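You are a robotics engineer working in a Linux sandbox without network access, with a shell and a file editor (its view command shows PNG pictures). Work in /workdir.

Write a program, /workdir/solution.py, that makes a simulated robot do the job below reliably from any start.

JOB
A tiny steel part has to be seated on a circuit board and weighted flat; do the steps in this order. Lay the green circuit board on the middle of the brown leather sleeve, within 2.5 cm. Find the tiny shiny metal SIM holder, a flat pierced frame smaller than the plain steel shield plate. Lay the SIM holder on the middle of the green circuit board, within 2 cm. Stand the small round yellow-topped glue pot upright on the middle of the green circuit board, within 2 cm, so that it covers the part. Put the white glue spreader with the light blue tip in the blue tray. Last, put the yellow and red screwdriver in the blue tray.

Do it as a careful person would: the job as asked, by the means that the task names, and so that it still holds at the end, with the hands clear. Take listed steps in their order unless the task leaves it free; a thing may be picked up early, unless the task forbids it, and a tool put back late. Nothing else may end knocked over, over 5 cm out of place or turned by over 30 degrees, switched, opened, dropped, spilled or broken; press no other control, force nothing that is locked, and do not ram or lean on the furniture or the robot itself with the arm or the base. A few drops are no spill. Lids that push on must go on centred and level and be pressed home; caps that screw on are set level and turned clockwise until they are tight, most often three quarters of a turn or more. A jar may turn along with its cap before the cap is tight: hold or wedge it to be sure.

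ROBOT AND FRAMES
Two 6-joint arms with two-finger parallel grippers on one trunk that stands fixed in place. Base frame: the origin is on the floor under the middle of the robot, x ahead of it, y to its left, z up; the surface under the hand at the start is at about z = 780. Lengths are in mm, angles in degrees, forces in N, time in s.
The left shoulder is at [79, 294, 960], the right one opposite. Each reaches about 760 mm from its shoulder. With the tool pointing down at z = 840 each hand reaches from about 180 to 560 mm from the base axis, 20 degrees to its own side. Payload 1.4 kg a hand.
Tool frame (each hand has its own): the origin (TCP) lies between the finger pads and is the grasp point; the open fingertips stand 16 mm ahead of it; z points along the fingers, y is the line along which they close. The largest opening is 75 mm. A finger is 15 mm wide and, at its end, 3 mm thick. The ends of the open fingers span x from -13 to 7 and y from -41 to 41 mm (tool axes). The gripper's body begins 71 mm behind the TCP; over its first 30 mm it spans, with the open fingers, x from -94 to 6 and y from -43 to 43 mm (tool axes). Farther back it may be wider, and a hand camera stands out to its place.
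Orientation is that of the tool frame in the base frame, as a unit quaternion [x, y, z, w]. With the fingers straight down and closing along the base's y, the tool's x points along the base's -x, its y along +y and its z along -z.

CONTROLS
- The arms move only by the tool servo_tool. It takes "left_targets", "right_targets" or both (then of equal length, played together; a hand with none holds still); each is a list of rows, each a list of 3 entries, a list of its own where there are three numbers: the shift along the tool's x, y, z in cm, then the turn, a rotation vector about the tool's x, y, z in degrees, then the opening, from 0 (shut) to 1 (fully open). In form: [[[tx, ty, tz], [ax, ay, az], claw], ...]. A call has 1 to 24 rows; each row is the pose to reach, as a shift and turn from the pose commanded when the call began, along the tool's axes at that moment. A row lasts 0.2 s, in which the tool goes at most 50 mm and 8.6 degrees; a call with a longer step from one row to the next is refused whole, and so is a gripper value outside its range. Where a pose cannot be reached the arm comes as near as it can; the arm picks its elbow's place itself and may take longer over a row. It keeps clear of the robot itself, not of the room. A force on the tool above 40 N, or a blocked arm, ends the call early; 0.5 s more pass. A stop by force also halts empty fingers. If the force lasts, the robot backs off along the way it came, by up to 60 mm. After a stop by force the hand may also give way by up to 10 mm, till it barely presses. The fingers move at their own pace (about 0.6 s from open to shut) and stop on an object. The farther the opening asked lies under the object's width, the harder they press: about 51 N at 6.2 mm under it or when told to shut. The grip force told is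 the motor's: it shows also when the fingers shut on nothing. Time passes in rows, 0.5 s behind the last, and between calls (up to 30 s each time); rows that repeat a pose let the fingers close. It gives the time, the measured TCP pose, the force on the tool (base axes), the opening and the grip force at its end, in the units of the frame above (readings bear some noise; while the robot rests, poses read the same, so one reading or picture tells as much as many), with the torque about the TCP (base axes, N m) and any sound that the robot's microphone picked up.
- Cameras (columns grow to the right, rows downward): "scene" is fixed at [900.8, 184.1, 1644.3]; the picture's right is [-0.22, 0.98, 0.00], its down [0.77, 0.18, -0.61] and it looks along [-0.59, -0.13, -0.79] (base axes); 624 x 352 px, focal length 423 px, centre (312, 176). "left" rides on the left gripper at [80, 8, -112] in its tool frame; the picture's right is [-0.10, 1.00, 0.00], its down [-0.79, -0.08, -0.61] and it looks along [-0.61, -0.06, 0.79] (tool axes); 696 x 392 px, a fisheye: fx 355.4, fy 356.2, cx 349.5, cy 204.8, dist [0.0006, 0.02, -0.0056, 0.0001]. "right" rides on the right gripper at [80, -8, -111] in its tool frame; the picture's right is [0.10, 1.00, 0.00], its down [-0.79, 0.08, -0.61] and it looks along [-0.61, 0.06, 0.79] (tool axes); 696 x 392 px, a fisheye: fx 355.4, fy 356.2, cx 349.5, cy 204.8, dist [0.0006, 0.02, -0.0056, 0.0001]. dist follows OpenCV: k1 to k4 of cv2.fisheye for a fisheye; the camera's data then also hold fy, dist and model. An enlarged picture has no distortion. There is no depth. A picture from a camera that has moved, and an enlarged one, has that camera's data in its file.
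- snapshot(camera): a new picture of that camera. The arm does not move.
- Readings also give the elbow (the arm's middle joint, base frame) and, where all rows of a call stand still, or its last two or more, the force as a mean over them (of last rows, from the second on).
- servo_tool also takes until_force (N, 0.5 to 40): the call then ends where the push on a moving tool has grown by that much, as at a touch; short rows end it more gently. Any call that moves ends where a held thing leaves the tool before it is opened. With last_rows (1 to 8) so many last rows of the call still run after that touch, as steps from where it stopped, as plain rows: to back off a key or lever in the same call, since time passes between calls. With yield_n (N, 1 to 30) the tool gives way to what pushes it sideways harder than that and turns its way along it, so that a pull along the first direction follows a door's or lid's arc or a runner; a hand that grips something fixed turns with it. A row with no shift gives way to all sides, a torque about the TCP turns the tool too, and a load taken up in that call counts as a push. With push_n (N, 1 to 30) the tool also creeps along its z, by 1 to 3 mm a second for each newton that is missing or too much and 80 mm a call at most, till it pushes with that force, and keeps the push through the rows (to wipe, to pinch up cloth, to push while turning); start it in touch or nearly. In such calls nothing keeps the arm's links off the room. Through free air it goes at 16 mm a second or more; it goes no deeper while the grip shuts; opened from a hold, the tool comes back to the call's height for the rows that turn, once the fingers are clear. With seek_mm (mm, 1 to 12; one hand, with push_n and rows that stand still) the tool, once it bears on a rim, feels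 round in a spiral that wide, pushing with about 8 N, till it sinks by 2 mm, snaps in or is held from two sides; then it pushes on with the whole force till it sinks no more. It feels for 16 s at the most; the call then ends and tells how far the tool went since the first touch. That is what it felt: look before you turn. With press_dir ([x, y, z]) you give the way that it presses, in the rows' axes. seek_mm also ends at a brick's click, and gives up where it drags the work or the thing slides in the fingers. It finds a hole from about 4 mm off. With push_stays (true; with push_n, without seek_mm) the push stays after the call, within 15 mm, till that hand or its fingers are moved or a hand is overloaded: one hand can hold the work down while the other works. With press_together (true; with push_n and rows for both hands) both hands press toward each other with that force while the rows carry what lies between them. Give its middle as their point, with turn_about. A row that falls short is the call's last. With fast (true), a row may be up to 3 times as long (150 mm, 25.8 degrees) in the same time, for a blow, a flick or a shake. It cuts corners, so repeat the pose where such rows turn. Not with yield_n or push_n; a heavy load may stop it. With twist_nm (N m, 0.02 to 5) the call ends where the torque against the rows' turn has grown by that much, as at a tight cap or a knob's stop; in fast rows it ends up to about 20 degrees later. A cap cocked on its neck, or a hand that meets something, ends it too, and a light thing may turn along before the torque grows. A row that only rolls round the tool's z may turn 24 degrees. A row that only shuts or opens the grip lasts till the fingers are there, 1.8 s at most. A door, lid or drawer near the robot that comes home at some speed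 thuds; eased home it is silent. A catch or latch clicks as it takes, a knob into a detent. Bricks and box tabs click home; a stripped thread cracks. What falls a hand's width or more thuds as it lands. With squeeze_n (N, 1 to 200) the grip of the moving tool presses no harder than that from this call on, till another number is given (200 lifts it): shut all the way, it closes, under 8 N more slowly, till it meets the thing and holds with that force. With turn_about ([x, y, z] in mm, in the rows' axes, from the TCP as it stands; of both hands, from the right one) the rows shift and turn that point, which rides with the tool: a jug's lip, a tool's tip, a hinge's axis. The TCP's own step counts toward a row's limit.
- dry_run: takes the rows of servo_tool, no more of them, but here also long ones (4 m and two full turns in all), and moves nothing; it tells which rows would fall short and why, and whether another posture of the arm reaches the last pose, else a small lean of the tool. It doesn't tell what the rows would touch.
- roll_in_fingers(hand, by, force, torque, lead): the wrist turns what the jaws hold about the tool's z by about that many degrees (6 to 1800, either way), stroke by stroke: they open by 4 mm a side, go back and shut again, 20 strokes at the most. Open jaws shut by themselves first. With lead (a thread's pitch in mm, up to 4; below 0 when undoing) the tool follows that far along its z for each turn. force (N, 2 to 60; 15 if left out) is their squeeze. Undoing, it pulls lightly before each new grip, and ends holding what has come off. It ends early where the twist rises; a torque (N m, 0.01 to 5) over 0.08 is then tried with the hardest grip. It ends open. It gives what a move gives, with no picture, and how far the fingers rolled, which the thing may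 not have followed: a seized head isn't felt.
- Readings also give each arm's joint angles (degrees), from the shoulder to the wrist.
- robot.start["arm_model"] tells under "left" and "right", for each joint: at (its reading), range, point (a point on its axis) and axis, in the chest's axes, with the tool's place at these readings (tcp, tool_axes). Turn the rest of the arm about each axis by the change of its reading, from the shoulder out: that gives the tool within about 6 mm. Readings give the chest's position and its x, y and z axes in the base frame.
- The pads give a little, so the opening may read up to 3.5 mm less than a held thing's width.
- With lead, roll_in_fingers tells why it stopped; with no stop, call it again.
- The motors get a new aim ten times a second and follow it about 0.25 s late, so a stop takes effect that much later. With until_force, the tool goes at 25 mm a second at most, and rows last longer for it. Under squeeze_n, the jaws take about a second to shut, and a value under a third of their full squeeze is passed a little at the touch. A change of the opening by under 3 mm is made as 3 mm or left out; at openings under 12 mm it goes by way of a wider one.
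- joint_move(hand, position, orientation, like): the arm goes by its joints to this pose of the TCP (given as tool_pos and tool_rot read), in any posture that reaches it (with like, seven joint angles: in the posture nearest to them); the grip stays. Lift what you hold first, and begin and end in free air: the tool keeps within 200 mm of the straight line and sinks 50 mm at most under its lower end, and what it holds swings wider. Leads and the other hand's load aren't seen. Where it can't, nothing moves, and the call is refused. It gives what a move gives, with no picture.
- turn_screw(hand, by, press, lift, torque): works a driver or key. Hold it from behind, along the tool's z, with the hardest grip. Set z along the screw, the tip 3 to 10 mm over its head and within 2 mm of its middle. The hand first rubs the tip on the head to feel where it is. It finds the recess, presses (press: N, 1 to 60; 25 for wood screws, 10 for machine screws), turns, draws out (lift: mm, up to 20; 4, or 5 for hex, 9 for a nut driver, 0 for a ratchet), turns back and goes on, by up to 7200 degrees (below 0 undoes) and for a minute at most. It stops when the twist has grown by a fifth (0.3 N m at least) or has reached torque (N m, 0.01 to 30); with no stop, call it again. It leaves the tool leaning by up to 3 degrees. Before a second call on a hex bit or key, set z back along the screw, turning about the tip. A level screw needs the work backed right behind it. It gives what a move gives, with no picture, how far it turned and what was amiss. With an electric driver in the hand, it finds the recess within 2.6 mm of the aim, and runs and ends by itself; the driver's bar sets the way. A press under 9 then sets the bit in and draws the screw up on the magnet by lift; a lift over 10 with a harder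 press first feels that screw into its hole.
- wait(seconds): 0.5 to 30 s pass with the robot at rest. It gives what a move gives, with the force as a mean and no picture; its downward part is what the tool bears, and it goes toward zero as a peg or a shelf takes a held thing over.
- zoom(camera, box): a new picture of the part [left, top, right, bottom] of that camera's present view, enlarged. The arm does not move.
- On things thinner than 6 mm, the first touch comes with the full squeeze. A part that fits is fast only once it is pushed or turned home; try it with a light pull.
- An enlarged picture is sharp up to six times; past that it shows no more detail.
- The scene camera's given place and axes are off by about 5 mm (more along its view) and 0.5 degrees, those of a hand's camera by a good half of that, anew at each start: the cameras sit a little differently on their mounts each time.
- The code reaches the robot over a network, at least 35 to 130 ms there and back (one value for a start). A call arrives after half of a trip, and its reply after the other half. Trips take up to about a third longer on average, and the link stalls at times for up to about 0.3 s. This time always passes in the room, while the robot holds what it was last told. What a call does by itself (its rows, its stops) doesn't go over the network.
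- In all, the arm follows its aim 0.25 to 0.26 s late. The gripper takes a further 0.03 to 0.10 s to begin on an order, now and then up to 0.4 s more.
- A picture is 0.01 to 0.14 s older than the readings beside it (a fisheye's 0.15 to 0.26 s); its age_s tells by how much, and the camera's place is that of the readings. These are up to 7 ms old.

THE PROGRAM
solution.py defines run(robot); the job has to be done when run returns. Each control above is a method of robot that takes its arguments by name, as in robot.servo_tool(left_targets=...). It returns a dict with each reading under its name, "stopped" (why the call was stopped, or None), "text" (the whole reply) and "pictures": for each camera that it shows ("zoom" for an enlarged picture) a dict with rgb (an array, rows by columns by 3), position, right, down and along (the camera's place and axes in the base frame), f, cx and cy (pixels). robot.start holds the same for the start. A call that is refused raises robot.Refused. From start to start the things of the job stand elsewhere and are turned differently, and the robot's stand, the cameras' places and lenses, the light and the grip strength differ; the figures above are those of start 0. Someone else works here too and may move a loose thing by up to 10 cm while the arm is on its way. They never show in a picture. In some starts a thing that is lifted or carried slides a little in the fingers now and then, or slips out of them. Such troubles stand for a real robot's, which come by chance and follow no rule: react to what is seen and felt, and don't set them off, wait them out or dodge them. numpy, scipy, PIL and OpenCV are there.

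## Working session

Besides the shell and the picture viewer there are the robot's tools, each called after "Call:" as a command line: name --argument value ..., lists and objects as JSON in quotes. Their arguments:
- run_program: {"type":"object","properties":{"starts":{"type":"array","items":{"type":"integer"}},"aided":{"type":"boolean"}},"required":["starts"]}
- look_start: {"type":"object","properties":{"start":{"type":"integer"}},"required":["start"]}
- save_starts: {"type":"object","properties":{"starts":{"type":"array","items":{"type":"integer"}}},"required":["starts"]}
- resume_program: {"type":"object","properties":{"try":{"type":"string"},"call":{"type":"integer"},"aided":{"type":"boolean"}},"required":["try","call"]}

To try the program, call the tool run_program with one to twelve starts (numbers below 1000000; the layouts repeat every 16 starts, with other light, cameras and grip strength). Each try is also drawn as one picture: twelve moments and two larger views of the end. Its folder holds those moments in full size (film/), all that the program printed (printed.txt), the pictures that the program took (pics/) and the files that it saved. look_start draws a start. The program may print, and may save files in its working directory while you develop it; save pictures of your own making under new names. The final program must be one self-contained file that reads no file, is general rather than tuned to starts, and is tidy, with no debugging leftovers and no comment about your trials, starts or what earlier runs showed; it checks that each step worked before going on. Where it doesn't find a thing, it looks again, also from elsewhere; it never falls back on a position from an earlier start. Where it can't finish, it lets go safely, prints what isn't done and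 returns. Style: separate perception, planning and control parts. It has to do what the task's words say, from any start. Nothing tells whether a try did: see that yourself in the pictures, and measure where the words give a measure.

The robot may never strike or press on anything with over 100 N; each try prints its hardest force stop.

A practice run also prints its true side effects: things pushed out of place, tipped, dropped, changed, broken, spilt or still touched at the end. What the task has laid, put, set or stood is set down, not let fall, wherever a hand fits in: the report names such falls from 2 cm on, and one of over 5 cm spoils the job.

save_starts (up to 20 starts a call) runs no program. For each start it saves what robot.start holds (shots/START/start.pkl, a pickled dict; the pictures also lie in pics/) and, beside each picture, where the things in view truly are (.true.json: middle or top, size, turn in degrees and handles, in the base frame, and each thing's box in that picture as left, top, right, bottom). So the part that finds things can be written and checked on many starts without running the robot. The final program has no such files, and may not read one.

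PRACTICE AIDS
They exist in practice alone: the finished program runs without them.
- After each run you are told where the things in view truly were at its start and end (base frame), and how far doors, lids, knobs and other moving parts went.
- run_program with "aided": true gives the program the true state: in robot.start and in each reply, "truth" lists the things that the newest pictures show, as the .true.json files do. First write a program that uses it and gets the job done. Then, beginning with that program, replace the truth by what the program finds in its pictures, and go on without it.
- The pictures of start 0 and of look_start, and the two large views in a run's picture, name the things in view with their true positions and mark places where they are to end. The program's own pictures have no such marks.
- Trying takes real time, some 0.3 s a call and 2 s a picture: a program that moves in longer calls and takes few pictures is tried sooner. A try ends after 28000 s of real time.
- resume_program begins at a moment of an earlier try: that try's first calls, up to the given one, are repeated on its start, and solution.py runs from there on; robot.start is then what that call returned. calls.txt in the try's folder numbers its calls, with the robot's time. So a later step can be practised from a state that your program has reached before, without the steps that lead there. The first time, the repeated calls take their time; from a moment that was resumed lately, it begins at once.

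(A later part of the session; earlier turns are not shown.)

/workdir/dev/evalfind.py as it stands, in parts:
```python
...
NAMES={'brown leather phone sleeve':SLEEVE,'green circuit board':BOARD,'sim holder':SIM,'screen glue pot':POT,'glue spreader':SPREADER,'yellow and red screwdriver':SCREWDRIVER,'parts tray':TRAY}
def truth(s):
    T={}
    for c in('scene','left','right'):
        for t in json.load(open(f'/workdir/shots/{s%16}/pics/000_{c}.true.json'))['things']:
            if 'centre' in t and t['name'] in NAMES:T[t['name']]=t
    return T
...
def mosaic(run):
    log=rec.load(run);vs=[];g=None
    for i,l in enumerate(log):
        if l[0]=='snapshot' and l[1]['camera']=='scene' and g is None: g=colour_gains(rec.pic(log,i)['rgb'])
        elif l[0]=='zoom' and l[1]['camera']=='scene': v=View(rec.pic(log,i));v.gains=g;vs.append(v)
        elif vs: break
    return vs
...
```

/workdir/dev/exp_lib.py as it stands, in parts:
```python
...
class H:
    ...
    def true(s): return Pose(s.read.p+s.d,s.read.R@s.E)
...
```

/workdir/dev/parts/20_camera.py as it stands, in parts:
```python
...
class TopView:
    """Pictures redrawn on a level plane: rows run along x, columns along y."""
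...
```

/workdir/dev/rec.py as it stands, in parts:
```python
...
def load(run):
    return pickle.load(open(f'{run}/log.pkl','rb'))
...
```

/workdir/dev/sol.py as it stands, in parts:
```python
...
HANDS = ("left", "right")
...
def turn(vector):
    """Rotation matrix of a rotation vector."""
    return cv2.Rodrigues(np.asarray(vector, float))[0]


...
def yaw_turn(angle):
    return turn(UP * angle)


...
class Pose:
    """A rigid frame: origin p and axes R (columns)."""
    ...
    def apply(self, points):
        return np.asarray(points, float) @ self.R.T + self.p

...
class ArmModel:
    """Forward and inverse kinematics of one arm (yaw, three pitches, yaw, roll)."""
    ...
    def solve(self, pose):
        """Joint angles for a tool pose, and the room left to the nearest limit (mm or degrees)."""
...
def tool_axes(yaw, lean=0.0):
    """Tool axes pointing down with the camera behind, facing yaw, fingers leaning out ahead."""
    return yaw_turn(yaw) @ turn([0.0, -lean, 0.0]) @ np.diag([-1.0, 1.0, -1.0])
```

```bash
cd /workdir; cat dev/parts/30_gripper.py dev/parts/40_things.py dev/parts/50_model.py
```

```text
# ======================================================================================
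# Perception: the gripper in its own camera
# ======================================================================================

TIP_Z = 16.0
FULL_OPENING = 75.0
FINGER_SECTIONS = np.array([
    # z, front x, back x, outer y (from the pad's face)
    [16.0, 6.0, -6.0, 2.4],
    [0.0, 6.5, -20.0, 6.0],
    [-16.0, 6.5, -35.0, 13.0],
    [-36.0, 6.5, -58.0, 22.0],
    [-50.0, 6.5, -94.0, 27.0],
    [-68.0, 6.5, -94.0, 27.0]])
FINGER_OUTLINE = np.array([
    [6.5, 4.65, 2.0], [6.3, 2.3, 15.2], [6.0, 1.95, 16.0], [5.2, 0.0, 16.0],
    [-5.1, 0.0, 16.0], [-17.3, -0.15, 1.5]])
OUTLINE_WEIGHTS = np.array([1.0, 0.3, 0.7, 0.8, 0.8]) / 3.6


def finger_points(points, side, width):
    """Points of a finger in the tool frame, for an opening of that width."""
    return (np.asarray(points, float) + [0.0, width / 2, 0.0]) * [1.0, side, 1.0]


def along_path(corners, spacing):
    """Evenly spaced points on a polyline, and its direction at each."""
    points, directions = [], []
    for a, b in itertools.pairwise(np.asarray(corners, float)):
        count = max(1, int(round(np.linalg.norm(b - a) / spacing)))
        points += [a + (b - a) * (k + 0.5) / count for k in range(count)]
        directions += [unit(b - a)] * count
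    return np.array(points), np.array(directions)


def gripper_mask(view, mount, width, pad):
    """The pixels of a hand camera's picture that the gripper covers, grown by pad (mm)."""
    mask = np.zeros(view.rgb.shape[:2], np.uint8)
    to_camera = mount.inverse()
    rings = [[[x, y, z] for x in (front + pad, back - pad) for y in (-pad, outer + pad)]
             for z, front, back, outer in FINGER_SECTIONS + [pad, 0, 0, 0]]
    solids = [finger_points(a + b, side, width) for side in (-1, 1) for a, b in itertools.pairwise(rings)]
    solids.append(list(itertools.product((-94, 9), (-66, -33, 0, 33, 66), (-62, -90))))
    for solid in solids:
        pixel = np.clip(view.pixels(to_camera.apply(solid)), -3000, 3000).astype(np.int32)
        cv2.fillConvexPoly(mask, cv2.convexHull(pixel), 1)
    return mask


def edge_field(rgb, floor):
    """Sharp edges as complex numbers: twice the normal's angle, fading out below the floor."""
    image = blur(np.sqrt(rgb.astype(np.float32)), 0.8)
    image -= 0.8 * blur(image, 3.0)
    slope = cv2.Sobel(image, cv2.CV_32F, 0, 1) / 8 + 1j * cv2.Sobel(image, cv2.CV_32F, 1, 0) / 8
    edges = np.mean(slope * slope, axis=-1) / (np.mean(np.abs(slope) ** 2, axis=-1) + floor ** 2)
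    return blur(np.dstack([edges.real, edges.imag]), 0.8)


def fit_mount(view, mount, width):
    """The camera's place on the tool, corrected so that the open fingertips fit their picture."""
    reach = int(0.06 * view.focal[0])
    field = np.pad(edge_field(view.rgb, 0.1), ((3 * reach,) * 2, (3 * reach,) * 2, (0, 0)))
    places, pixels = [], []
    for side in (-1, 1):
        outline = finger_points(FINGER_OUTLINE, side, width)
        corners = view.pixels(mount.inverse().apply(outline))[:, ::-1]
        origin = np.floor(corners.min(0)).astype(int) - 3
        template = np.zeros((*(np.ceil(corners.max(0)).astype(int) - origin + 4), 2), np.float32)
        for (a, b), weight in zip(itertools.pairwise(corners - origin), OUTLINE_WEIGHTS):
            cells = np.round(a + (b - a) * np.linspace(0.08, 0.92, 60)[:, None]).astype(int)
            edge = -complex(*unit(b - a)) ** 2 * weight / len(cells)
            np.add.at(template, tuple(cells.T), (edge.real, edge.imag))
        low = origin + 2 * reach
        high = low + template.shape[:2] + 2 * reach
        score = cv2.matchTemplate(field[low[0]:high[0], low[1]:high[1]], blur(template, 0.7), cv2.TM_CCORR)
        peak = refined_peak(score)
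        if peak is None or score.max() < 0.3:
            return None
        places.append(outline[2])
        pixels.append((corners[2] + peak - reach)[::-1])
    fit = least_squares(
        lambda s: (view.pixels(mount.shifted(s).inverse().apply(places)) - pixels).ravel(), np.zeros(3))
    return mount.shifted(fit.x) if np.linalg.norm(fit.x) < 15 and np.abs(fit.fun).max() < 9 else None


# ======================================================================================
# Perception: finding the things
# ======================================================================================

def soft(value, low, high):
    """-1 at or below low, +1 at or above high."""
    return np.clip(2 * (value - low) / (high - low) - 1, -1, 1)


def roughness(top):
    """Typical slope of the picture's brightness: high on the plaid, low on plain surfaces."""
    level = np.log(blur(top.rgb.mean(-1), 1.5 / top.step) + 15.0)
    slope = np.hypot(*np.gradient(level)) / top.step
    return ndimage.median_filter(slope, size=max(3, int(18 / top.step) | 1))


def cue(top, name):
    """How much each cell of a top view looks like the named surface, from -1 to 1."""
    r, g, b = np.moveaxis(blur(top.rgb, 0.5), -1, 0)
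    light = (r + g + b) / 3
    blue = (b - r) / (b + r + 20)
    looks = {
        "not blue": lambda: [soft(-blue, -0.22, -0.08)],
        "green": lambda: [soft((g - np.maximum(r, b)) / (g + 20), -0.04, 0.12)],
        "yellow": lambda: [soft((g - b) / (g + 20), 0.1, 0.3), soft(g / (r + 10), 0.4, 0.6),
                           soft(r / (g + 10), 0.8, 0.95)],
        "red": lambda: [soft((r - np.maximum(g, b)) / (r + 20), 0.25, 0.45)],
        "brown": lambda: [soft(-blue, -0.06, 0.08), soft(-light, -150, -100)],
        "dark": lambda: [soft(-light, -130, -80), soft(-blue, -0.25, -0.12)],
        "white": lambda: [soft(-blue, -0.16, -0.05), soft(light, 70, 130)],
        "pale blue": lambda: [soft(blue, 0.05, 0.18), soft(g, 70, 120)],
        "plain blue": lambda: [soft(blue, 0.1, 0.22), soft(-roughness(top), -0.016, -0.006)],
    }
    return np.min(looks[name](), axis=0).astype(np.float32) * top.valid


def box(x0, x1, y0, y1, z=0.0):
    return [[x0, y0, z], [x1, y0, z], [x1, y1, z], [x0, y1, z], [x0, y0, z]]


def circle(radius, z=0.0):
    return [radius * heading(a) + UP * z for a in np.linspace(0, 2 * np.pi, 25)]


def filled(x0, x1, y0, y1, spacing):
    return [[[x0, y, 0.0], [x1, y, 0.0]] for y in np.linspace(y0, y1, int((y1 - y0) / spacing) + 1)]


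class Shape:
    """What a thing looks like from above: lines in its own frame along which a cue should hold.

    Its x runs along its length. It is matched on the plane that lies `level` above its foot,
    first on cells of `step`; `period` is the turn after which it looks the same.
    """

    def __init__(self, name, size, level, step, period, accept, lines):
        self.name, self.size, self.level = name, np.array(size, float), level
        self.step, self.period, self.accept = step, period, accept
        self.probes = []
        total = sum(abs(weight) for _, weight, _ in lines)
        for look, weight, paths in lines:
            points, directions = map(np.vstack, zip(*(along_path(p, 0.7 * step) for p in paths)))
            normals = -(directions[:, 0] + 1j * directions[:, 1]) ** 2
            self.probes.append((look, points, weight / total / len(points), normals))
        self.radius = max(np.linalg.norm(points[:, :2], axis=1).max() for _, points, _, _ in self.probes)

    def layers(self, top):
        layers = {look: cue(top, look)[..., None] for look in {p[0] for p in self.probes} - {"edge"}}
        layers["edge"] = edge_field(top.rgb, 0.2) * morph(top.valid, cv2.MORPH_ERODE, 3)[..., None]
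        return layers

    def laid(self, top, centre, yaw):
        """For each probe: its cue, its points on the top view's plane, and their weights."""
        for look, points, weight, normals in self.probes:
            spots = slide(points @ yaw_turn(yaw).T + centre, top.eye, top.z)
            edges = weight * normals * np.exp(2j * yaw)
            weights = np.stack([edges.real, edges.imag], 1) if look == "edge" else np.full((len(spots), 1), weight)
            yield look, spots, weights


SIM_FRAME = [box(-15, 16, -7.1, 7.1), [[4.7, -7, 0], [4.7, 7, 0]], [[-16, -8, 0], [-16, 8, 0]],
             *filled(-14, -7, -5, 5, 2.5)]
SIM_EDGES = [box(-17, 17, -8, 8), box(-5.7, 3.2, -6.2, 6.2), box(6.3, 15.3, -6.2, 6.2)]
SIM_HOLES = filled(-4.2, 1.8, -4.5, 4.5, 2) + filled(7.8, 13.8, -4.5, 4.5, 2)
BOARD_CANS = [box(-26.5, -4.2, -14.7, 15.9, 1), box(0, 16, 2.7, 16.8, 1)]

SLEEVE = Shape("sleeve", (150, 78, 5), 4.5, 3.0, np.pi, 0.5, [
    ("brown", 3, filled(-69, 69, -33, 33, 11) + [box(-71, 71, -35, 35)]),
    ("brown", -2, [box(-82, 82, -46, 46)]), ("edge", 1.5, [box(-75, 75, -39, 39)])])
BOARD = Shape("circuit board", (58, 38, 3), 1.0, 1.5, 2 * np.pi, 0.4, [
    ("green", 2, [box(-27.8, 27.8, -17, 18), [[-2, -16, 0], [-2, 16, 0]], *filled(-1, 26, -15, 0, 5)]),
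    ("green", -1, [box(-33, 33, -23, 23)]), ("green", -0.7, filled(-23, -8, -11, 12, 5) + filled(3, 13, 6, 14, 4)),
    ("edge", 2, [box(-29, 29, -19, 19)]), ("edge", 1, BOARD_CANS)])
SIM = Shape("SIM holder", (34, 16, 2), 1.0, 0.7, 2 * np.pi, 0.3, [
    ("not blue", 1.2, SIM_FRAME), ("not blue", -0.6, SIM_HOLES),
    ("not blue", -0.6, [box(-20, 20, -10.5, 10.5)]), ("edge", 4, SIM_EDGES)])
POT = Shape("glue pot", (42, 42, 13), 12.5, 1.5, 0.0, 0.55, [
    ("yellow", 2, [circle(6), circle(12), circle(16.5)]), ("yellow", -2, [circle(21), circle(24)]),
    ("dark", 0.7, [circle(20)]), ("edge", 1.5, [circle(18.6), circle(21.1)])])
SPREADER = Shape("glue spreader", (108, 18, 13), 9.0, 1.5, 2 * np.pi, 0.5, [
    ("white", 3, filled(-51, 32, -3.5, 3.5, 3.5)), ("pale blue", 1, filled(40, 50, -5, 5, 5)),
    ("white", -0.6, filled(40, 50, -5, 5, 5)), ("white", -1.6, [box(-62, 42, -13, 13)]),
    ("edge", 1.2, [box(-54, 36, -6, 6), box(36, 54, -9.5, 9.5)])])
SCREWDRIVER = Shape("screwdriver", (148, 21, 21), 10.5, 1.5, 2 * np.pi, 0.5, [
    ("yellow", 2, filled(-12, 26, -7.5, 7.5, 2.5)), ("red", 2, filled(41, 68, -8, 8, 2.5)),
    ("yellow", -1, [box(-22, 48, -14, 14)]), ("red", -1, [box(20, 82, -14, 14)]),
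    ("edge", 0.8, [[[-12, y, 0], [66, y, 0]] for y in (-10.7, 10.7)])])
TRAY = Shape("tray", (200, 260, 40), 40.0, 3.0, np.pi, 0.3, [
    ("plain blue", 2, [box(-85, 85, -115, 115), box(-65, 65, -95, 95), box(-80, 80, -110, 110, -37)]),
    ("edge", 2, [box(-99, 99, -129, 129)]), ("edge", 1, [box(-96, 96, -126, 126, -40)])])


@dataclass
class Thing:
    """A thing as found: its middle on the matching plane, its turn, and where it was seen from."""
    shape: Shape
    centre: np.ndarray
    yaw: float
    score: float = 0.0
    eye: np.ndarray = field(default_factory=lambda: UP * 1e6)

    @property
    def foot(self):
        return self.centre[2] - self.shape.level

    @property
    def pose(self):
        return Pose(self.centre, yaw_turn(self.yaw))

    def distance(self, points):
        """Level distance of points from its outline; negative inside."""
        local = self.pose.inverse().apply(points)[..., :2]
        if self.shape.period == 0:
            return np.linalg.norm(local, axis=-1) - self.shape.size[0] / 2
        beyond = np.abs(local) - self.shape.size[:2] / 2
        return np.linalg.norm(np.maximum(beyond, 0), axis=-1) + np.minimum(beyond.max(-1), 0)


def find(shape, views, low, high, foot=TABLE_Z, yaws=None):
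    """The best match of a shape with its middle between low and high, or None."""
    low, high = np.array(low[:2], float), np.array(high[:2], float)
    margin = shape.radius + 3 * shape.step + (70 if shape is TRAY else 4)
    top = TopView(views, low - margin, high + margin, shape.step, foot + shape.level)
    if not top.valid.any():
        return None
    guesses = coarse_matches(shape, top, int(margin / shape.step) - 1, yaws)
    best = max((refine(guess, views) for guess in guesses), key=lambda thing: thing.score, default=None)
    find.last = best
    return best if best and best.score > shape.accept else None


def coarse_matches(shape, top, half, yaws):
    layers = shape.layers(top)
    names = sorted(layers)
    stack = np.dstack([layers[name] for name in names])
    first = dict(zip(names, np.cumsum([0] + [layers[name].shape[2] for name in names])))
    middle = top.world(np.array(top.shape) / 2)
    count = max(1, int(shape.period * shape.radius / (2.6 * shape.step)))
    turns = np.arange(count) * shape.period / count
    if yaws is not None and count > 1:
        turns = turns[np.abs(wrap(turns - yaws[0], shape.period)) <= yaws[1] + shape.period / count]
    best = best_turn = None
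    for yaw in turns:
        template = np.zeros((2 * half + 1, 2 * half + 1, stack.shape[2]), np.float32)
        for look, spots, weights in shape.laid(top, middle, yaw):
            cells = np.clip(np.round((spots - middle)[:, :2] / top.step).astype(int) + half, 0, 2 * half)
            np.add.at(template[..., first[look]:first[look] + weights.shape[1]], tuple(cells.T), weights)
        score = cv2.matchTemplate(stack, template, cv2.TM_CCORR)
        if best is None:
            best, best_turn = score, np.full(score.shape, yaw)
        best_turn[score > best] = yaw
        best = np.maximum(best, score)
    peaks = np.argwhere(best == ndimage.maximum_filter(best, size=max(3, int(0.5 * shape.radius / top.step))))
    peaks = sorted(peaks, key=lambda cell: -best[tuple(cell)])[:4]
    return [Thing(shape, top.world(cell + half), best_turn[tuple(cell)]) for cell in peaks
            if best[tuple(cell)] > 0.6 * best.max() > 0]


def refine(thing, views):
    """Climb to the best fit nearby, on finer cells."""
    shape = thing.shape
    top = TopView.around(views, thing.centre, 1.5 * shape.radius + 8, shape.step / 2.2, thing.centre[2])
    layers = shape.layers(top)
    shifts = np.array(list(itertools.product((0, -1, 1), (0, -1, 1), (0,))), float)
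    centre, yaw, score = thing.centre, thing.yaw, 0.0
    for stride in shape.step * np.array([1, 1, 1, 0.5, 0.5, 0.5, 0.25, 0.25, 0.12, 0.12]):
        turns = yaw + np.array([0, -1, 1] if shape.period else [0]) * 1.3 * stride / shape.radius
        scores = np.zeros((len(turns), len(shifts)))
        for row, angle in zip(scores, turns):
            for look, spots, weights in shape.laid(top, centre, angle):
                for k in range(weights.shape[1]):
                    row += top.sample(layers[look][..., k], spots + stride * shifts[:, None]) @ weights[:, k]
        i, j = np.unravel_index(np.argmax(scores), scores.shape)
        centre, yaw, score = centre + stride * shifts[j], turns[i], scores[i, j]
    return Thing(shape, centre, wrap(yaw), float(score), top.eye)


# ======================================================================================
# Planning: the arm model
# ======================================================================================

class ArmModel:
    """Forward and inverse kinematics of one arm (yaw, three pitches, yaw, roll)."""

    JOINTS = [0, 1, 3, 4, 5, 6]
    AHEAD = np.radians([0, 0, 90, 0, 90, 0])

    def __init__(self, start, name):
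        data = start["arm_model"][name]
        chest = Pose(start["chest position"], np.array(start["chest axes"]).T)
        self.at = np.radians(data["at"])[self.JOINTS]
        self.limits = np.radians(data["range"])[self.JOINTS]
        self.points = chest.apply(np.array(data["point"])[self.JOINTS])
        self.axes = unit(np.array(data["axis"])[self.JOINTS] @ chest.R.T)
        axes = Rotation.from_matrix(np.array(data["tool_axes"]).T).as_matrix()
        self.tool = chest @ Pose(data["tcp"], axes)
        links = self.links(self.AHEAD)
        self.ahead = links[-1] @ self.tool
        points = np.array([link.apply(p) for link, p in zip(links, self.points)])
        self.signs = np.sign([(link.R @ a)[k] for link, a, k in zip(links, self.axes, (2, 1, 1, 1, 2, 0))])
        self.base = points[0]
        wrist = np.array([points[4][0], self.base[1], points[5][2]])
        self.to_wrist = wrist - self.ahead.p
        plane = [complex(p[0] - self.base[0], -p[2]) for p in (*points[1:4], wrist)]
        self.shoulder = plane[0]
        self.upper, self.fore, self.last = np.diff(plane)

    def links(self, joints):
        frames, frame = [], Pose(np.zeros(3), np.eye(3))
        for point, axis, angle in zip(self.points, self.axes, joints - self.at):
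            rotation = turn(axis * angle)
            frame = frame @ Pose(point - rotation @ point, rotation)
            frames.append(frame)
        return frames

    def pose(self, joints):
        return self.links(joints)[-1] @ self.tool

    def solve(self, pose):
        """Joint angles for a tool pose, and the room left to the nearest limit (mm or degrees)."""
        relative = pose.R @ self.ahead.R.T
        wrist = pose.p + relative @ self.to_wrist
        out = wrist - self.base
        yaw = np.arctan2(out[1], out[0])
        n = yaw_turn(-yaw) @ relative
        pitch = np.arctan2(-n[2, 0], n[0, 0])
        span = complex(np.hypot(out[0], out[1]), -wrist[2]) - self.last * np.exp(1j * pitch) - self.shoulder
        upper, fore = abs(self.upper), abs(self.fore)
        bend = np.arccos(np.clip((abs(span) ** 2 - upper ** 2 - fore ** 2) / (2 * upper * fore), -1, 1))
        elbow = bend - np.angle(self.fore / self.upper)
        shoulder = np.angle(span / (self.upper + self.fore * np.exp(1j * elbow)))
        angles = [yaw, shoulder, elbow, pitch - shoulder - elbow,
                  np.arcsin(np.clip(n[1, 0], -1, 1)), np.arctan2(-n[1, 2], n[1, 1])]
        joints = self.AHEAD + self.signs * wrap(np.array(angles))
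        room = np.degrees(np.minimum(joints - self.limits[:, 0], self.limits[:, 1] - joints))
        return joints, min(room.min(), upper + fore - abs(span))

    def bearing(self, point):
        return np.arctan2(point[1] - self.base[1], point[0] - self.base[0])


def tool_axes(yaw, lean=0.0):
    """Tool axes pointing down with the camera behind, facing yaw, fingers leaning out ahead."""
    return yaw_turn(yaw) @ turn([0.0, -lean, 0.0]) @ np.diag([-1.0, 1.0, -1.0])
```

```bash
cd /workdir; cat dev/exp_lib.py; cat solution.py; cat dev/rec.py dev/show.py dev/evalfind.py
```

```text
from sol import *
np.set_printoptions(precision=1,suppress=True,linewidth=200)
def scene_views(robot):
    whole=View(robot.snapshot(camera='scene')['pictures']['scene'])
    g=np.array([[x,y,780] for x in range(220,830,10) for y in range(-520,580,10)])
    u=whole.project(g);vs=[]
    for j in range(6):
        for i in range(6):
            b=[104*i,352*j/6,104*(i+1),352*(j+1)/6]
            if ((u[:,0]>b[0])&(u[:,0]<b[2])&(u[:,1]>b[1])&(u[:,1]<b[3])).sum()>3:
                vs.append(View(robot.zoom(camera='scene',box=b)['pictures']['zoom']))
    return vs
class H:
    def __init__(s,robot,name):
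        s.robot=robot;s.n=name;s.model=ArmModel(robot.start,name);s.note(robot.start);s.cmd=s.read;s.open=1.
        s.d=np.zeros(3);s.E=np.eye(3);s.known=False
    def note(s,r):
        n=s.n;s.read=Pose(r[n+'_tool_pos'],Rotation.from_quat(r[n+'_tool_rot']).as_matrix());s.r=r
        s.F=np.array(r[n+'_contact_force']);s.w=r[n+'_grip_width'];s.gf=r[n+'_grip_force']
    def true(s): return Pose(s.read.p+s.d,s.read.R@s.E)
    def tocmd(s,P): return Pose(P.p-s.d,P.R@s.E.T)
    def park(s):
        sg=1 if s.n=='left' else -1;P=Pose([220,sg*420,980],tool_axes(sg*.5))
        s.note(s.robot.joint_move(hand=s.n,position=P.p.tolist(),orientation=Rotation.from_matrix(P.R).as_quat().tolist()));s.cmd=P
    def play(s,poses,**k):
        for i in range(0,len(poses),24):
            c=poses[i:i+24];inv=s.cmd.inverse();rows=[]
            for P in c:
                Q=inv@P;rows.append([(Q.p/10).tolist(),np.degrees(turn_vector(Q.R)).tolist(),s.open])
            r=s.robot.servo_tool(**{s.n+'_targets':rows},**k);s.note(r);s.cmd=c[-1]
            if r['stopped']: print('STOPPED',r['stopped']);s.cmd=s.read;return False
        return True
    def line(s,P,step=15,hold=1,**k):
        d,w=s.cmd.gap(P);n=int(max(1,np.ceil(np.linalg.norm(d)/step),np.ceil(np.degrees(np.linalg.norm(w))/5)))
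        return s.play([s.cmd.moved(d*(i+1)/n,w*(i+1)/n) for i in range(n)]+[P]*hold,**k)
    def travel(s,P):
        a,_=s.model.solve(s.cmd);b,m=s.model.solve(P)
        if m<0: print('UNREACH',m)
        n=2
        while True:
            ps=[s.model.pose(a+(b-a)*t) for t in np.linspace(0,1,n)]
            if all(np.linalg.norm(x.gap(y)[0])<35 and np.linalg.norm(x.gap(y)[1])<.13 for x,y in zip(ps,ps[1:])):break
            n+=1
        return s.play(ps[1:-1]+[P,P])
    def grip(s,o,rows=3,**k):
        s.open=o;return s.play([s.cmd]*rows,**k)
    def look(s,M,tag=''):
        v=View(s.robot.snapshot(camera=s.n)['pictures'][s.n]);mount=s.read.inverse()@v.pose
        P=M.locate(v,s.true()@mount,rough=not s.known)
        if P is None: print('NOLOC');return
        T=P@mount.inverse();s.d=T.p-s.read.p;s.E=s.read.R.T@T.R;s.known=True
        h=s.w/2+1.5;tips=T.apply([[0,-h,16],[0,h,16]])
        print(tag,'cmd',s.cmd.p,'lag',s.cmd.gap(s.read)[0],np.degrees(s.cmd.gap(s.read)[1]),'true',T.p,'E',np.degrees(turn_vector(s.E)),'d',s.d,'tipz',tips[:,2]-780,'F',s.F,'w',s.w,s.gf)
        return v.placed(P)
    def settle(s,M,G,n=2):
        for _ in range(n):
            d,w=s.true().gap(G);s.line(s.cmd.moved(d,w));s.look(M,' settle')
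class H2(H):
    def calib(s):
        v=View(s.robot.zoom(camera=s.n,box=[220,90,480,290])['pictures']['zoom']);m=s.read.inverse()@v.pose
        s.mount=fit_mount(v,m,s.w);print('mount',s.mount.p-m.p)
    def look(s,M,tag=None):
        v=View(s.robot.snapshot(camera=s.n)['pictures'][s.n]);g=colour_gains(v.rgb);v.gains=s.gains=g
        v.hidden=gripper_mask(v,s.mount,s.w,1.5)
        P=M.locate(v,s.true()@s.mount,rough=not s.known)
        if P is None: print('NOLOC');return
        T=P@s.mount.inverse();s.d=T.p-s.read.p;s.E=s.read.R.T@T.R;s.known=True
        h=s.w/2+1;tips=T.apply([[x,y,16] for y in (-h,h) for x in(-5.5,5.5)]);s.tipz=tips[:,2].reshape(2,2).min(1)-780
        if tag: print(tag,'lag',s.cmd.gap(s.read)[0],'true',T.p,'tipz',s.tipz,'F',s.F,'w',s.w,s.gf)
        s.view=v.placed(P);return s.view
    def see(s,shape,c,r,foot=780):
        u=s.view.project(c);half=(r+shape.radius)*355/np.linalg.norm(c-s.view.pose.p)
        b=[max(0,u[0]-half),max(0,u[1]-half),min(696,u[0]+half),min(392,u[1]+half)]
        z=s.robot.zoom(camera=s.n,box=b);v=View(z['pictures']['zoom']).placed(s.view.pose);v.gains=s.gains;v.hidden=gripper_mask(v,s.mount,s.w,.4)
        s.truth={t['name']:t for t in z.get('truth',[]) if 'centre' in t}
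        return find(shape,[v],c[:2]-r,c[:2]+r,foot)
    def settle(s,M,G,n=2):
        for _ in range(n):
            d,w=s.true().gap(G);s.line(s.cmd.moved(d,w));s.look(M)
import sys; sys.path.insert(0,'/workdir/dev')
from exp_lib import *
from rec import Rec
import exp_lib, builtins
def run(robot):
    robot=Rec(robot)
    try: go(robot)
    finally: robot.save()
def go(robot):
    T={t['name']:t for t in robot.start['truth'] if 'centre' in t}
    L,R=H2(robot,'left'),H2(robot,'right');L.park();R.park()
    vs=scene_views(robot);M=ClothMap(vs);L.calib();exp_lib.print=lambda *a:None
    nm,sh='sim holder',SIM
    trials=[(1,8,0,0),(3,8,0,0),(5,8,0,0),(1,18,0,0),(3,18,0,0),(5,18,0,0),(8,18,0,0),(3,30,0,0),(3,12,-5,0),(3,12,6,0),(3,12,-16,0),(8,12,-16,0),(3,12,0,12),(3,12,0,25),(1,12,0,25),(3,12,0,-12)]
    c=np.array(T[nm]['centre']);home=c.copy()
    L.travel(L.tocmd(Pose([c[0],c[1],880],tool_axes(L.model.bearing(c)))));L.look(M);t=L.see(sh,c,70)
    for sq,press,along,lean in trials:
        if t is None: print('lost');return
        az=L.model.bearing(t.centre);yaw=az+wrap(t.yaw-az,np.pi);Rm=tool_axes(yaw,np.radians(lean))
        op=36/75;L.open=op
        def goal(t):
            p=t.pose.apply([along,0,0]);p[2]=780;return Pose(p-Rm@[5.5*np.sign(lean),0,16],Rm)
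        G=goal(t)
        L.travel(L.tocmd(G.shifted([0,0,25])));L.look(M);L.settle(M,G.shifted([0,0,12]),2)
        t=L.see(sh,t.centre,15) or t;G=goal(t);d,w=L.true().gap(G)
        d[2]=L.tocmd(G).p[2]-press-L.cmd.p[2]
        L.line(L.cmd.moved(d,w),step=4,hold=2);L.look(M);o='tipz %s off %s'%(L.tipz,t.pose.inverse().apply(L.true().apply([5.5*np.sign(lean),0,16]))[:2])
        L.grip(0,10,squeeze_n=sq);o+=' shut w%.1f f%.1f'%(L.w,L.gf)
        ok=L.line(L.cmd.shifted([0,0,press+26.]),step=3);o+=' lift %s w%.1f f%.1f'%(ok,L.w,L.gf)
        if ok:
            P=L.cmd;ok=L.line(P.shifted([-30,60,0]),step=15) and L.line(P,step=15);o+=' carry %s w%.1f f%.1f'%(ok,L.w,L.gf)
            L.look(M);L.see(sh,t.centre,15);x=L.truth.get(nm);o+=' z %s tilt %s tip %.1f'%(x and x['centre'][2],x and x['tilt'],L.tipz.min())
        if ok: L.line(L.cmd.shifted([0,0,-32.]),step=4)
        print((sq,press,along,lean),o)
        L.grip(op,5)
        L.line(L.cmd.shifted([0,0,55.]));L.look(M);t=L.see(sh,t.centre,50)
import pickle, json, os, numpy as np, cv2
class Rec:
    """wraps robot, logs replies (pictures png-coded) to log.pkl"""
    def __init__(s,robot):
        s._r=robot; s.start=robot.start; s.Refused=robot.Refused; s.log=[('start',{},s._strip(robot.start))]
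    def _strip(s,r):
        d=dict(r); d['pictures']={c:{k:(v if k!='rgb' else cv2.imencode('.png',v,[cv2.IMWRITE_PNG_COMPRESSION,1])[1]) for k,v in p.items()} for c,p in r.get('pictures',{}).items()}
        return d
    def __getattr__(s,n):
        f=getattr(s._r,n)
        def g(**k):
            try: r=f(**k)
            except Exception as e:
                s.log.append((n,k,{'refused':str(e),'pictures':{}})); raise
            s.log.append((n,k,s._strip(r))); return r
        return g
    def save(s): pickle.dump(s.log,open('log.pkl','wb'))
def load(run):
    return pickle.load(open(f'{run}/log.pkl','rb'))
def pic(log,i,cam=None):
    P=log[i][2]['pictures']; p=dict(P[cam] if cam else list(P.values())[0])
    p['rgb']=cv2.imdecode(p['rgb'],cv2.IMREAD_COLOR); return p
import sys;sys.path.insert(0,'/workdir/dev')
import rec; from mont import mont
# show.py run out cols width filter(kind:camera) [i0 i1]
run,out,cols,w,f=sys.argv[1:6];log=rec.load(run)
if f[0].isdigit(): idx=[int(x) for x in f.split(',')]
else:
    kind,cam=f.split(':');idx=[i for i,l in enumerate(log) if kind in l[0] and any(c in l[1].get('camera','-') for c in cam.split(','))]
    if len(sys.argv)>6: idx=idx[int(sys.argv[6]):int(sys.argv[7]) if len(sys.argv)>7 else None]
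print(idx);mont([rec.pic(log,i)['rgb'] for i in idx],out,int(cols),int(w) or None)
import sys,pickle,json,time,glob;sys.path.insert(0,'/workdir/dev')
from sol import *; import rec, sol
np.set_printoptions(precision=1,suppress=True,linewidth=200)
NAMES={'brown leather phone sleeve':SLEEVE,'green circuit board':BOARD,'sim holder':SIM,'screen glue pot':POT,'glue spreader':SPREADER,'yellow and red screwdriver':SCREWDRIVER,'parts tray':TRAY}
def truth(s):
    T={}
    for c in('scene','left','right'):
        for t in json.load(open(f'/workdir/shots/{s%16}/pics/000_{c}.true.json'))['things']:
            if 'centre' in t and t['name'] in NAMES:T[t['name']]=t
    return T
def ev(tag,views,T,only=None):
    out=tag
    for n,sh in NAMES.items():
        if only and sh.name[:3] not in only.split(',') and sh.name.split()[-1][:3] not in only.split(','):continue
        t=T[n];cand=[]
        orig=sol.refine
        def rf(a,b):
            r=orig(a,b);cand.append(r);return r
        sol.refine=rf;t0=time.time()
        sol.find(sh,views,(200,-480),(800,560),t['foot_top_z'][0]);sol.refine=orig
        good=[c for c in cand if flat_distance(c.centre,t['centre'])<25];bad=[c.score for c in cand if flat_distance(c.centre,t['centre'])>=25]
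        if good:
            g=max(good,key=lambda c:c.score);dy=np.degrees(wrap(g.yaw-np.radians(t['yaw']+(90 if sh is SIM else 0)),sh.period or 1e-9))
            out+=' |%s %.2f/%.2f %3.0f %3.0f %3.0f'%(sh.name.split()[-1][:3],g.score,max(bad,default=0),*(g.centre[:2]-t['centre'][:2]),dy)+('!' if g.score<max(bad+[sh.accept]) else '')
        else: out+=' |%s MISS/%.2f!'%(sh.name.split()[-1][:3],max(bad,default=0))
    print(out,flush=True)
def mosaic(run):
    log=rec.load(run);vs=[];g=None
    for i,l in enumerate(log):
        if l[0]=='snapshot' and l[1]['camera']=='scene' and g is None: g=colour_gains(rec.pic(log,i)['rgb'])
        elif l[0]=='zoom' and l[1]['camera']=='scene': v=View(rec.pic(log,i));v.gains=g;vs.append(v)
        elif vs: break
    return vs
if __name__=='__main__':
    only=sys.argv[1] if sys.argv[1]!='all' else None
    for a in sys.argv[2:]:
        if a.isdigit():
            v=View(pickle.load(open(f'/workdir/shots/{a}/start.pkl','rb'))['pictures']['scene']);v.gains=colour_gains(v.rgb);ev('%4s'%a,[v],truth(int(a)),only)
        else: s=int(a.split('start')[-1]);ev('%4d'%s,mosaic(a),truth(s),only)
```

View /workdir/start0/pics/000_scene.png

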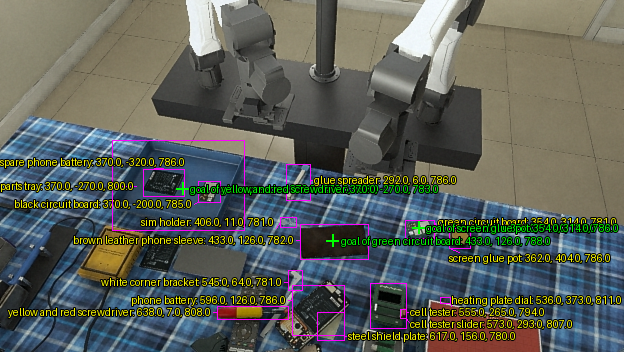

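```bash
cd /workdir; python - <<'E'
import sys;sys.path.insert(0,'dev')
from evalfind import *
vs=mosaic('runs/007_start0')
t=TopView(vs,(180,-520),(860,620),1.0,780)
cv2.imwrite('/tmp/a.png',np.clip(t.rgb,0,255).astype(np.uint8)[::-1,::-1,::-1])
import json
for t in json.load(open('shots/0/pics/000_scene.true.json'))['things']:
    print({k:v for k,v in t.items() if k in('name','centre','size','yaw','foot_top_z')})
E
```

```text
{'name': 'green circuit board', 'centre': [354.0, 314.0, 781.0], 'size': [58.0, 38.0, 3.0], 'yaw': -65.0, 'foot_top_z': [780.0, 783.0]}
{'name': 'brown leather phone sleeve', 'centre': [433.0, 126.0, 782.0], 'size': [150.0, 78.0, 5.0], 'yaw': 107.0, 'foot_top_z': [780.0, 785.0]}
{'name': 'sim holder', 'centre': [406.0, 11.0, 781.0], 'size': [20.0, 34.0, 2.0], 'yaw': 30.0, 'foot_top_z': [780.0, 782.0]}
{'name': 'screen glue pot', 'centre': [362.0, 404.0, 786.0], 'size': [42.0, 42.0, 13.0], 'yaw': -6.0, 'foot_top_z': [780.0, 793.0]}
{'name': 'glue spreader', 'centre': [292.0, 6.0, 786.0], 'size': [108.0, 18.0, 13.0], 'yaw': 168.0, 'foot_top_z': [780.0, 793.0]}
{'name': 'parts tray', 'size': [188.0, 248.0], 'yaw': 0.0}
{'name': 'yellow and red screwdriver', 'centre': [638.0, 7.0, 808.0], 'size': [148.0, 21.0, 21.0], 'yaw': -75.0, 'foot_top_z': [797.0, 818.0]}
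{'name': 'black circuit board', 'centre': [370.0, -200.0, 785.0], 'size': [58.0, 38.0, 3.0], 'yaw': 5.0, 'foot_top_z': [784.0, 787.0]}
{'name': 'cell tester', 'centre': [555.0, 265.0, 794.0], 'size': [64.0, 80.0, 28.0], 'yaw': -90.0, 'foot_top_z': [780.0, 808.0]}
{'name': 'parts tray', 'centre': [370.0, -270.0, 800.0], 'size': [200.0, 260.0, 40.0], 'yaw': 0.0, 'foot_top_z': [780.0, 820.0]}
{'name': 'cell tester slider', 'centre': [573.0, 293.0, 807.0]}
{'name': 'white corner bracket', 'centre': [545.0, 64.0, 781.0], 'size': [27.0, 46.0, 1.0], 'yaw': -90.0, 'foot_top_z': [780.0, 781.0]}
{'name': 'heating plate dial', 'centre': [536.0, 373.0, 811.0]}
{'name': 'phone battery', 'centre': [596.0, 126.0, 786.0], 'size': [66.0, 83.0, 4.0], 'yaw': -125.0, 'foot_top_z': [782.0, 789.0]}
{'name': 'spare phone battery', 'centre': [370.0, -320.0, 786.0], 'size': [66.0, 83.0, 4.0], 'yaw': 2.0, 'foot_top_z': [784.0, 788.0]}
{'name': 'steel shield plate', 'centre': [617.0, 156.0, 780.0], 'size': [46.0, 60.0, 1.0], 'yaw': -90.0, 'foot_top_z': [780.0, 781.0]}
```

View /tmp/a.png

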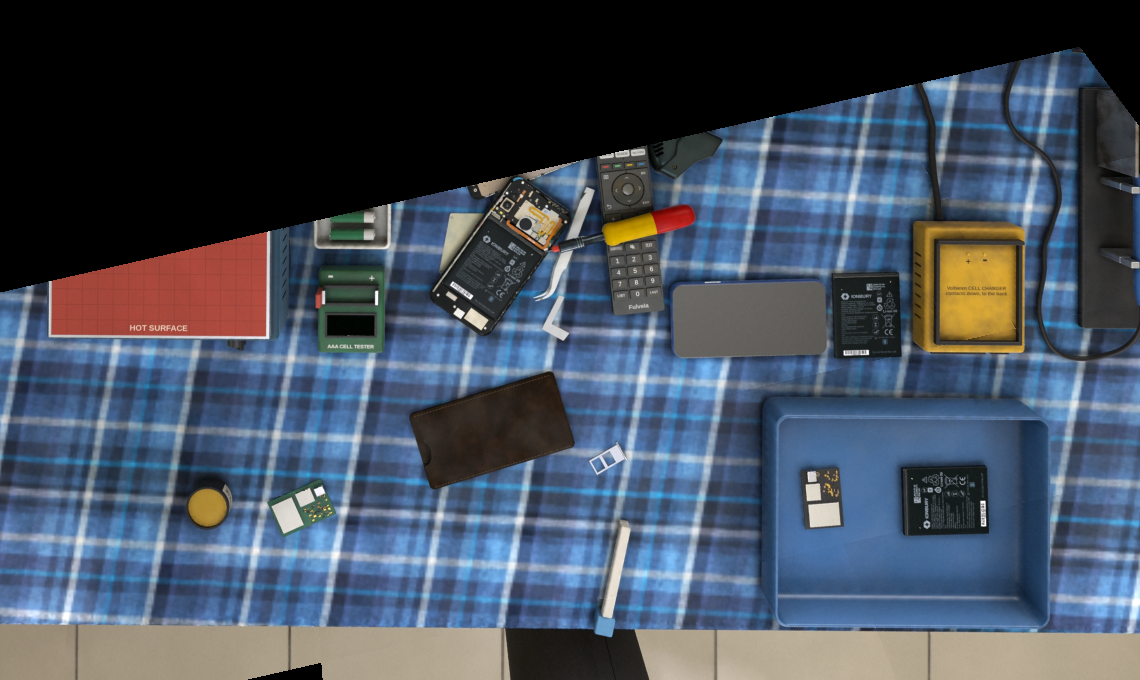

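```bash
cd /workdir; python - <<'E'
import sys;sys.path.insert(0,'dev')
from evalfind import *
for s in range(16):
    T=truth(s)
    print(s,' | '.join('%s %d,%d,%d'%(sh.name.split()[-1][:3],*T[n]['centre'][:2],T[n]['yaw']) for n,sh in NAMES.items()))
st=pickle.load(open('shots/0/start.pkl','rb'))
print(st['arm_model']['left']['range'])
E
tail -30 runs/008_start17/printed.txt | cut -c1-220; cat dev/build.sh
```

```text
0 sle 433,126,107 | boa 354,314,-65 | hol 406,11,30 | pot 362,404,-6 | spr 292,6,168 | scr 638,7,-75 | tra 370,-270,0
1 sle 386,213,18 | boa 466,322,158 | hol 367,87,-174 | pot 441,401,-42 | spr 320,-48,60 | scr 688,7,-75 | tra 420,-270,0
2 sle 457,106,92 | boa 358,336,102 | hol 384,22,-68 | pot 476,294,-123 | spr 399,-53,-32 | scr 688,7,-75 | tra 420,-270,0
3 sle 443,179,-166 | boa 441,351,-77 | hol 493,-30,-179 | pot 328,278,121 | spr 354,-41,-80 | scr 688,7,-75 | tra 420,-270,0
4 sle 458,184,31 | boa 495,324,-123 | hol 462,80,-100 | pot 315,190,-131 | spr 341,-41,170 | scr 688,57,-75 | tra 420,-220,0
5 sle 430,220,-68 | boa 488,354,-10 | hol 523,116,69 | pot 326,351,-50 | spr 314,-64,67 | scr 688,7,-75 | tra 420,-270,0
6 sle 479,148,-86 | boa 502,447,-134 | hol 406,20,96 | pot 361,242,139 | spr 479,-1,-43 | scr 688,7,-75 | tra 420,-270,0
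7 sle 351,297,98 | boa 484,428,52 | hol 435,9,-161 | pot 348,429,-27 | spr 349,109,-69 | scr 688,57,-75 | tra 420,-220,0
8 sle 363,122,0 | boa 498,355,104 | hol 449,-27,-56 | pot 314,228,70 | spr 443,19,-3 | scr 688,7,-75 | tra 420,-270,0
9 sle 415,142,61 | boa 444,444,-35 | hol 298,66,170 | pot 453,287,-103 | spr 337,-53,88 | scr 638,7,-75 | tra 370,-270,0
10 sle 389,86,-173 | boa 459,314,-34 | hol 365,-84,123 | pot 358,213,166 | spr 403,-35,-4 | scr 638,-43,-75 | tra 370,-320,0
11 sle 499,127,-82 | boa 406,300,176 | hol 518,11,90 | pot 359,243,-2 | spr 318,-37,108 | scr 688,7,-75 | tra 420,-270,0
12 sle 507,184,37 | boa 467,414,134 | hol 532,90,-2 | pot 406,407,-15 | spr 448,6,68 | scr 738,57,-75 | tra 470,-220,0
13 sle 367,117,-165 | boa 518,293,-120 | hol 520,118,-6 | pot 336,243,65 | spr 327,-15,80 | scr 688,7,-75 | tra 420,-270,0
14 sle 474,38,-35 | boa 549,370,-92 | hol 468,-76,26 | pot 350,305,-87 | spr 332,-40,-47 | scr 688,-43,-75 | tra 420,-320,0
15 sle 299,243,177 | boa 440,307,86 | hol 487,90,-32 | pot 288,351,76 | spr 266,33,51 | scr 638,7,-75 | tra 370,-270,0
[[-148.0, 173.0], [-88.0, 118.0], [0.0, 0.0], [2.0, 175.0], [-88.0, 88.0], [2.0, 178.0], [-118.0, 118.0]]
mount [-5.2  0.6  4.6]
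(1, 8, 0, 0) tipz [2.6 2.9] off [1.3 0.4] shut w26.2 f0.4 lift True w0.0 f27.5 carry True w0.0 f27.8 z 781.0 tilt 0 tip 30.5
(3, 8, 0, 0) tipz [3.1 2.6] off [-1.1 -3.6] shut w15.8 f2.7 lift True w15.8 f2.5 carry True w15.8 f2.5 z 809.0 tilt 0 tip 30.6
(5, 8, 0, 0) tipz [2.7 2.6] off [0.1 0.6] shut w15.5 f7.1 lift False w0.0 f3.9
(1, 18, 0, 0) tipz [2.8 2.6] off [-2.  -1.2] shut w33.2 f2.7 lift True w0.0 f13.1 carry True w0.0 f12.4 z 781.0 tilt 0 tip 28.8
(3, 18, 0, 0) tipz [2.7 2.7] off [-1.2 -2.4] shut w33.5 f3.5 lift True w0.0 f10.8 carry True w0.0 f10.9 z 781.0 tilt 0 tip 28.7
(5, 18, 0, 0) tipz [2.7 2.7] off [ 2. -0.] shut w31.0 f4.2 lift True w0.0 f11.6 carry True w0.0 f11.1 z 781.0 tilt 0 tip 28.5
(8, 18, 0, 0) tipz [2.9 3.1] off [ 1.6 -0.9] shut w15.5 f6.9 lift False w0.0 f5.4
(3, 30, 0, 0) tipz [2.8 2.9] off [-2.3 -0.6] shut w32.5 f3.0 lift True w0.0 f23.9 carry True w0.0 f24.0 z 781.0 tilt 0 tip 27.3
(3, 12, -5, 0) tipz [3.  2.9] off [-4.7 -1.3] shut w33.5 f3.0 lift True w0.0 f10.4 carry True w0.0 f10.2 z 781.0 tilt 0 tip 28.0
(3, 12, 6, 0) tipz [2.9 2.8] off [ 5.7 -0.8] shut w29.8 f3.1 lift True w0.0 f20.4 carry True w0.0 f20.4 z 781.0 tilt 0 tip 28.3
(3, 12, -16, 0) tipz [2.8 3.1] off [-12.9   0. ] shut w27.5 f2.1 lift True w19.5 f6.4 carry True w19.5 f6.3 z 806.0 tilt 0 tip 27.7
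(8, 12, -16, 0) tipz [2.7 2.7] off [-18.5  -0.9] shut w19.5 f7.7 lift True w19.5 f6.9 carry True w19.5 f7.2 z 806.0 tilt 1 tip 28.2
(3, 12, 0, 12) tipz [2.8 3.1] off [1.5 3.5] shut w31.0 f3.1 lift True w0.0 f0.1 carry True w0.0 f0.0 z 781.0 tilt 0 tip 28.8
(3, 12, 0, 25) tipz [2.5 2.6] off [-0.4  1.1] shut w33.5 f2.5 lift True w0.0 f6.1 carry True w0.0 f5.9 z 781.0 tilt 0 tip 28.6
(1, 12, 0, 25) tipz [2.7 2.5] off [-0.7 -1.2] shut w29.5 f4.0 lift True w0.0 f38.3 carry True w0.0 f37.6 z 781.0 tilt 0 tip 27.5
(3, 12, 0, -12) tipz [3.1 3.2] off [1.3 0.5] shut w28.8 f2.4 lift True w0.0 f35.4 carry True w0.0 f35.8 z 781.0 tilt 0 tip 28.4
#!/bin/bash
cd /workdir; cat dev/parts/*.py > dev/sol.py
```

```bash
cd /workdir; cat > /tmp/sd.py <<'E'
import sys;sys.path.insert(0,'dev')
from evalfind import *
st=pickle.load(open('shots/0/start.pkl','rb'))
for c in [(638,-43),(638,7),(688,-43),(688,7),(688,57),(738,57),(738,7),(738,-43)]:
  for n in HANDS:
    m=ArmModel(st,n);T=Pose([*c,808],yaw_turn(np.radians(-75)));res=[]
    for along in (50,):
      for flip in (0,1):
        best=None
        for spin in range(-85,86,5):
          for pitch in range(-50,51,5):
            R=T.R@turn([np.radians(spin),0,0])@tool_axes(flip*np.pi,np.radians(pitch))
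            P=Pose(T.apply([along,0,0])-R[:,2]*9,R);j,room=m.solve(P)
            k=abs(spin)+.3*abs(pitch)
            if room>10 and (best is None or k<best[0]):best=(k,spin,pitch,round(room),np.degrees(j).round())
        res.append(best and best[1:])
    print(c,n,res)
E
python /tmp/sd.py; grep -c . runs/007_start0/calls.txt; python - <<'E'
import json,glob
names=set()
for f in glob.glob('/workdir/shots/*/pics/*.true.json'):
    for t in json.load(open(f))['things']: names.add(t['name'])
print(names)
E
```

```text
(638, -43) left [(30, 50, 15, array([ 32.,  74.,  42.,  10.,  73., -49.])), (65, -40, 10, array([ 31.,  73.,  71., -35.,  93., 108.]))]
(638, -43) right [(25, 0, 11, array([16., 70., 38., 47., 90., 90.])), (25, 10, 10, array([ 21.,  70.,  37.,  47.,  83., -84.]))]
(638, 7) left [(20, 50, 17, array([ 26.,  72.,  43.,  17.,  64., -47.])), (65, -30, 10, array([ 29.,  66.,  82., -36., 101., 108.]))]
(638, 7) right [(30, 0, 16, array([21., 69., 43., 39., 93., 95.])), (30, 10, 12, array([ 26.,  70.,  38.,  40.,  86., -80.]))]
(688, -43) left [(55, 50, 12, array([ 33.,  83.,  38.,  -9.,  83., -65.])), (65, -35, 11, array([ 30.,  83.,  47., -19.,  97., 107.]))]
(688, -43) right [(40, 0, 22, array([14., 69., 47., 24., 89., 89.])), (40, 0, 16, array([ 23.,  72.,  42.,  26.,  95., -84.]))]
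(688, 7) left [(40, 50, 15, array([ 27.,  77.,  41.,   3.,  73., -58.])), (65, -25, 11, array([ 28.,  74.,  62., -23., 105., 107.]))]
(688, 7) right [(45, 0, 24, array([19., 70., 49., 16., 93., 93.])), (45, 0, 11, array([ 28.,  76.,  37.,  23.,  99., -81.]))]
(688, 57) left [(30, 50, 13, array([ 21.,  75.,  39.,  14.,  64., -56.])), (60, -30, 11, array([ 22.,  69.,  70., -24.,  93., 107.]))]
(688, 57) right [(50, 0, 21, array([24., 73., 46., 11., 97., 96.])), (50, 10, 14, array([ 30.,  76.,  40.,  13.,  91., -81.]))]
(738, 57) left [(55, 45, 10, array([ 23.,  83.,  36.,  -5.,  79., -69.])), (60, -25, 11, array([ 21.,  82.,  42.,  -7.,  97., 107.]))]
(738, 57) right [(70, 0, 14, array([ 22.,  85.,  40., -15.,  97.,  93.])), (70, 15, 13, array([ 26.,  85.,  39., -15.,  86., -86.]))]
(738, 7) left [None, None]
(738, 7) right [(60, 0, 16, array([18., 79., 43., -2., 92., 91.])), (60, 5, 11, array([ 25.,  81.,  38.,   1.,  93., -85.]))]
(738, -43) left [None, None]
(738, -43) right [(55, 0, 18, array([13., 76., 44.,  4., 88., 89.])), (55, 0, 15, array([ 22.,  78.,  41.,   6.,  95., -86.]))]
179
{'remote last key', 'remote number nine key', 'green circuit board', 'spare phone battery', 'mobile phone', 'heating plate dial', 'ultrasonic bath start key', 'battery charger', 'glue spreader', 'tweezers upper leg', 'screen glue pot', 'charger start key', 'black circuit board', 'steel shield plate', 'remote list key', 'yellow and red screwdriver', 'phone battery', 'brown leather phone sleeve', 'sim holder', 'cell tester slider', 'white corner bracket', 'parts tray', 'heating plate', 'cell tester', 'remote number zero key'}
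```

```bash
cd /workdir; df -h . | tail -1; du -sh runs/007_start0 runs/007_start0/*; ls runs/007_start0/pics | head -8; cat runs/007_start0/pics/$(ls runs/007_start0/pics | grep json | grep -v true | sed -n 30p); sed -n 28,33p runs/007_start0/calls.txt | cut -c1-200; python - <<'E'
import sys;sys.path.insert(0,'dev')
import rec
log=rec.load('runs/008_start17')
for l in log:
    if l[0]=='servo_tool' and l[2]['stopped']: print(l[2]['text'][:900]);break
print([k for k in log[5][2]])
E
```

```text
/dev/vda        252G  1.9G   80G   3% /
99M	runs/007_start0
000_left.json
000_left.png
000_right.json
000_right.png
000_scene.json
000_scene.png
003_scene.json
003_scene.png
{"position": [375.2, 82.7, 939.6], "right": [0.8975, 0.4411, 0.0086], "down": [0.3507, -0.7251, 0.5926], "along": [0.2676, -0.5288, -0.8055], "f": 355.4, "cx": 349.5, "cy": 204.8, "fy": 356.2, "dist": [0.0006, 0.02, -0.0056, 0.0001], "model": "fisheye", "age_s": 0.229}28 12.9 s servo_tool
29 13.0 s snapshot
30 15.0 s servo_tool
31 15.1 s zoom
32 17.0 s servo_tool
33 17.1 s snapshot
time: 67.1
left_tool_pos: [357.7, 78.4, 798.6]
left_tool_rot: [0.67, 0.742, -0.021, 0.006]
left_contact_force: [2.0, -1.3, 0.3]
left_wrist_torque: [0.08, -0.01, 0.01]
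left_grip_width: 0.0
left_grip_force: 2.4
left_joint angles: [40.3, 37.9, 0.0, 96.4, 45.2, 87.5, -43.9]
left_elbow: [198.9, 182.0, 1167.9]
right_tool_pos: [219.0, -420.8, 979.3]
right_tool_rot: [0.247, 0.969, -0.002, -0.003]
right_contact_force: [1.4, -0.4, 0.7]
right_wrist_torque: [-0.02, 0.04, 0.04]
right_grip_width: 75.0
right_grip_force: 0.0
right_joint angles: [-35.4, -6.1, 0.0, 110.5, 75.8, 90.3, -6.8]
right_elbow: [54.1, -295.1, 1223.0]
left joints allow a turn about the tool's z of: [70.0, -170.0]
chest position: [-0.0, -0.1, 960.1]
chest axes: [[1.0, 0.0, 0.0], [0.0, 1.0, 0.0], [0.0, 0.0, 1.0]]
stopped in row 7 (left hand): the held thing left the tool; the commanded pose is now the measured one
['stopped', 'text', '6.00 times; it has an f, cx and cy of its own', 'truth', 'pictures']
```

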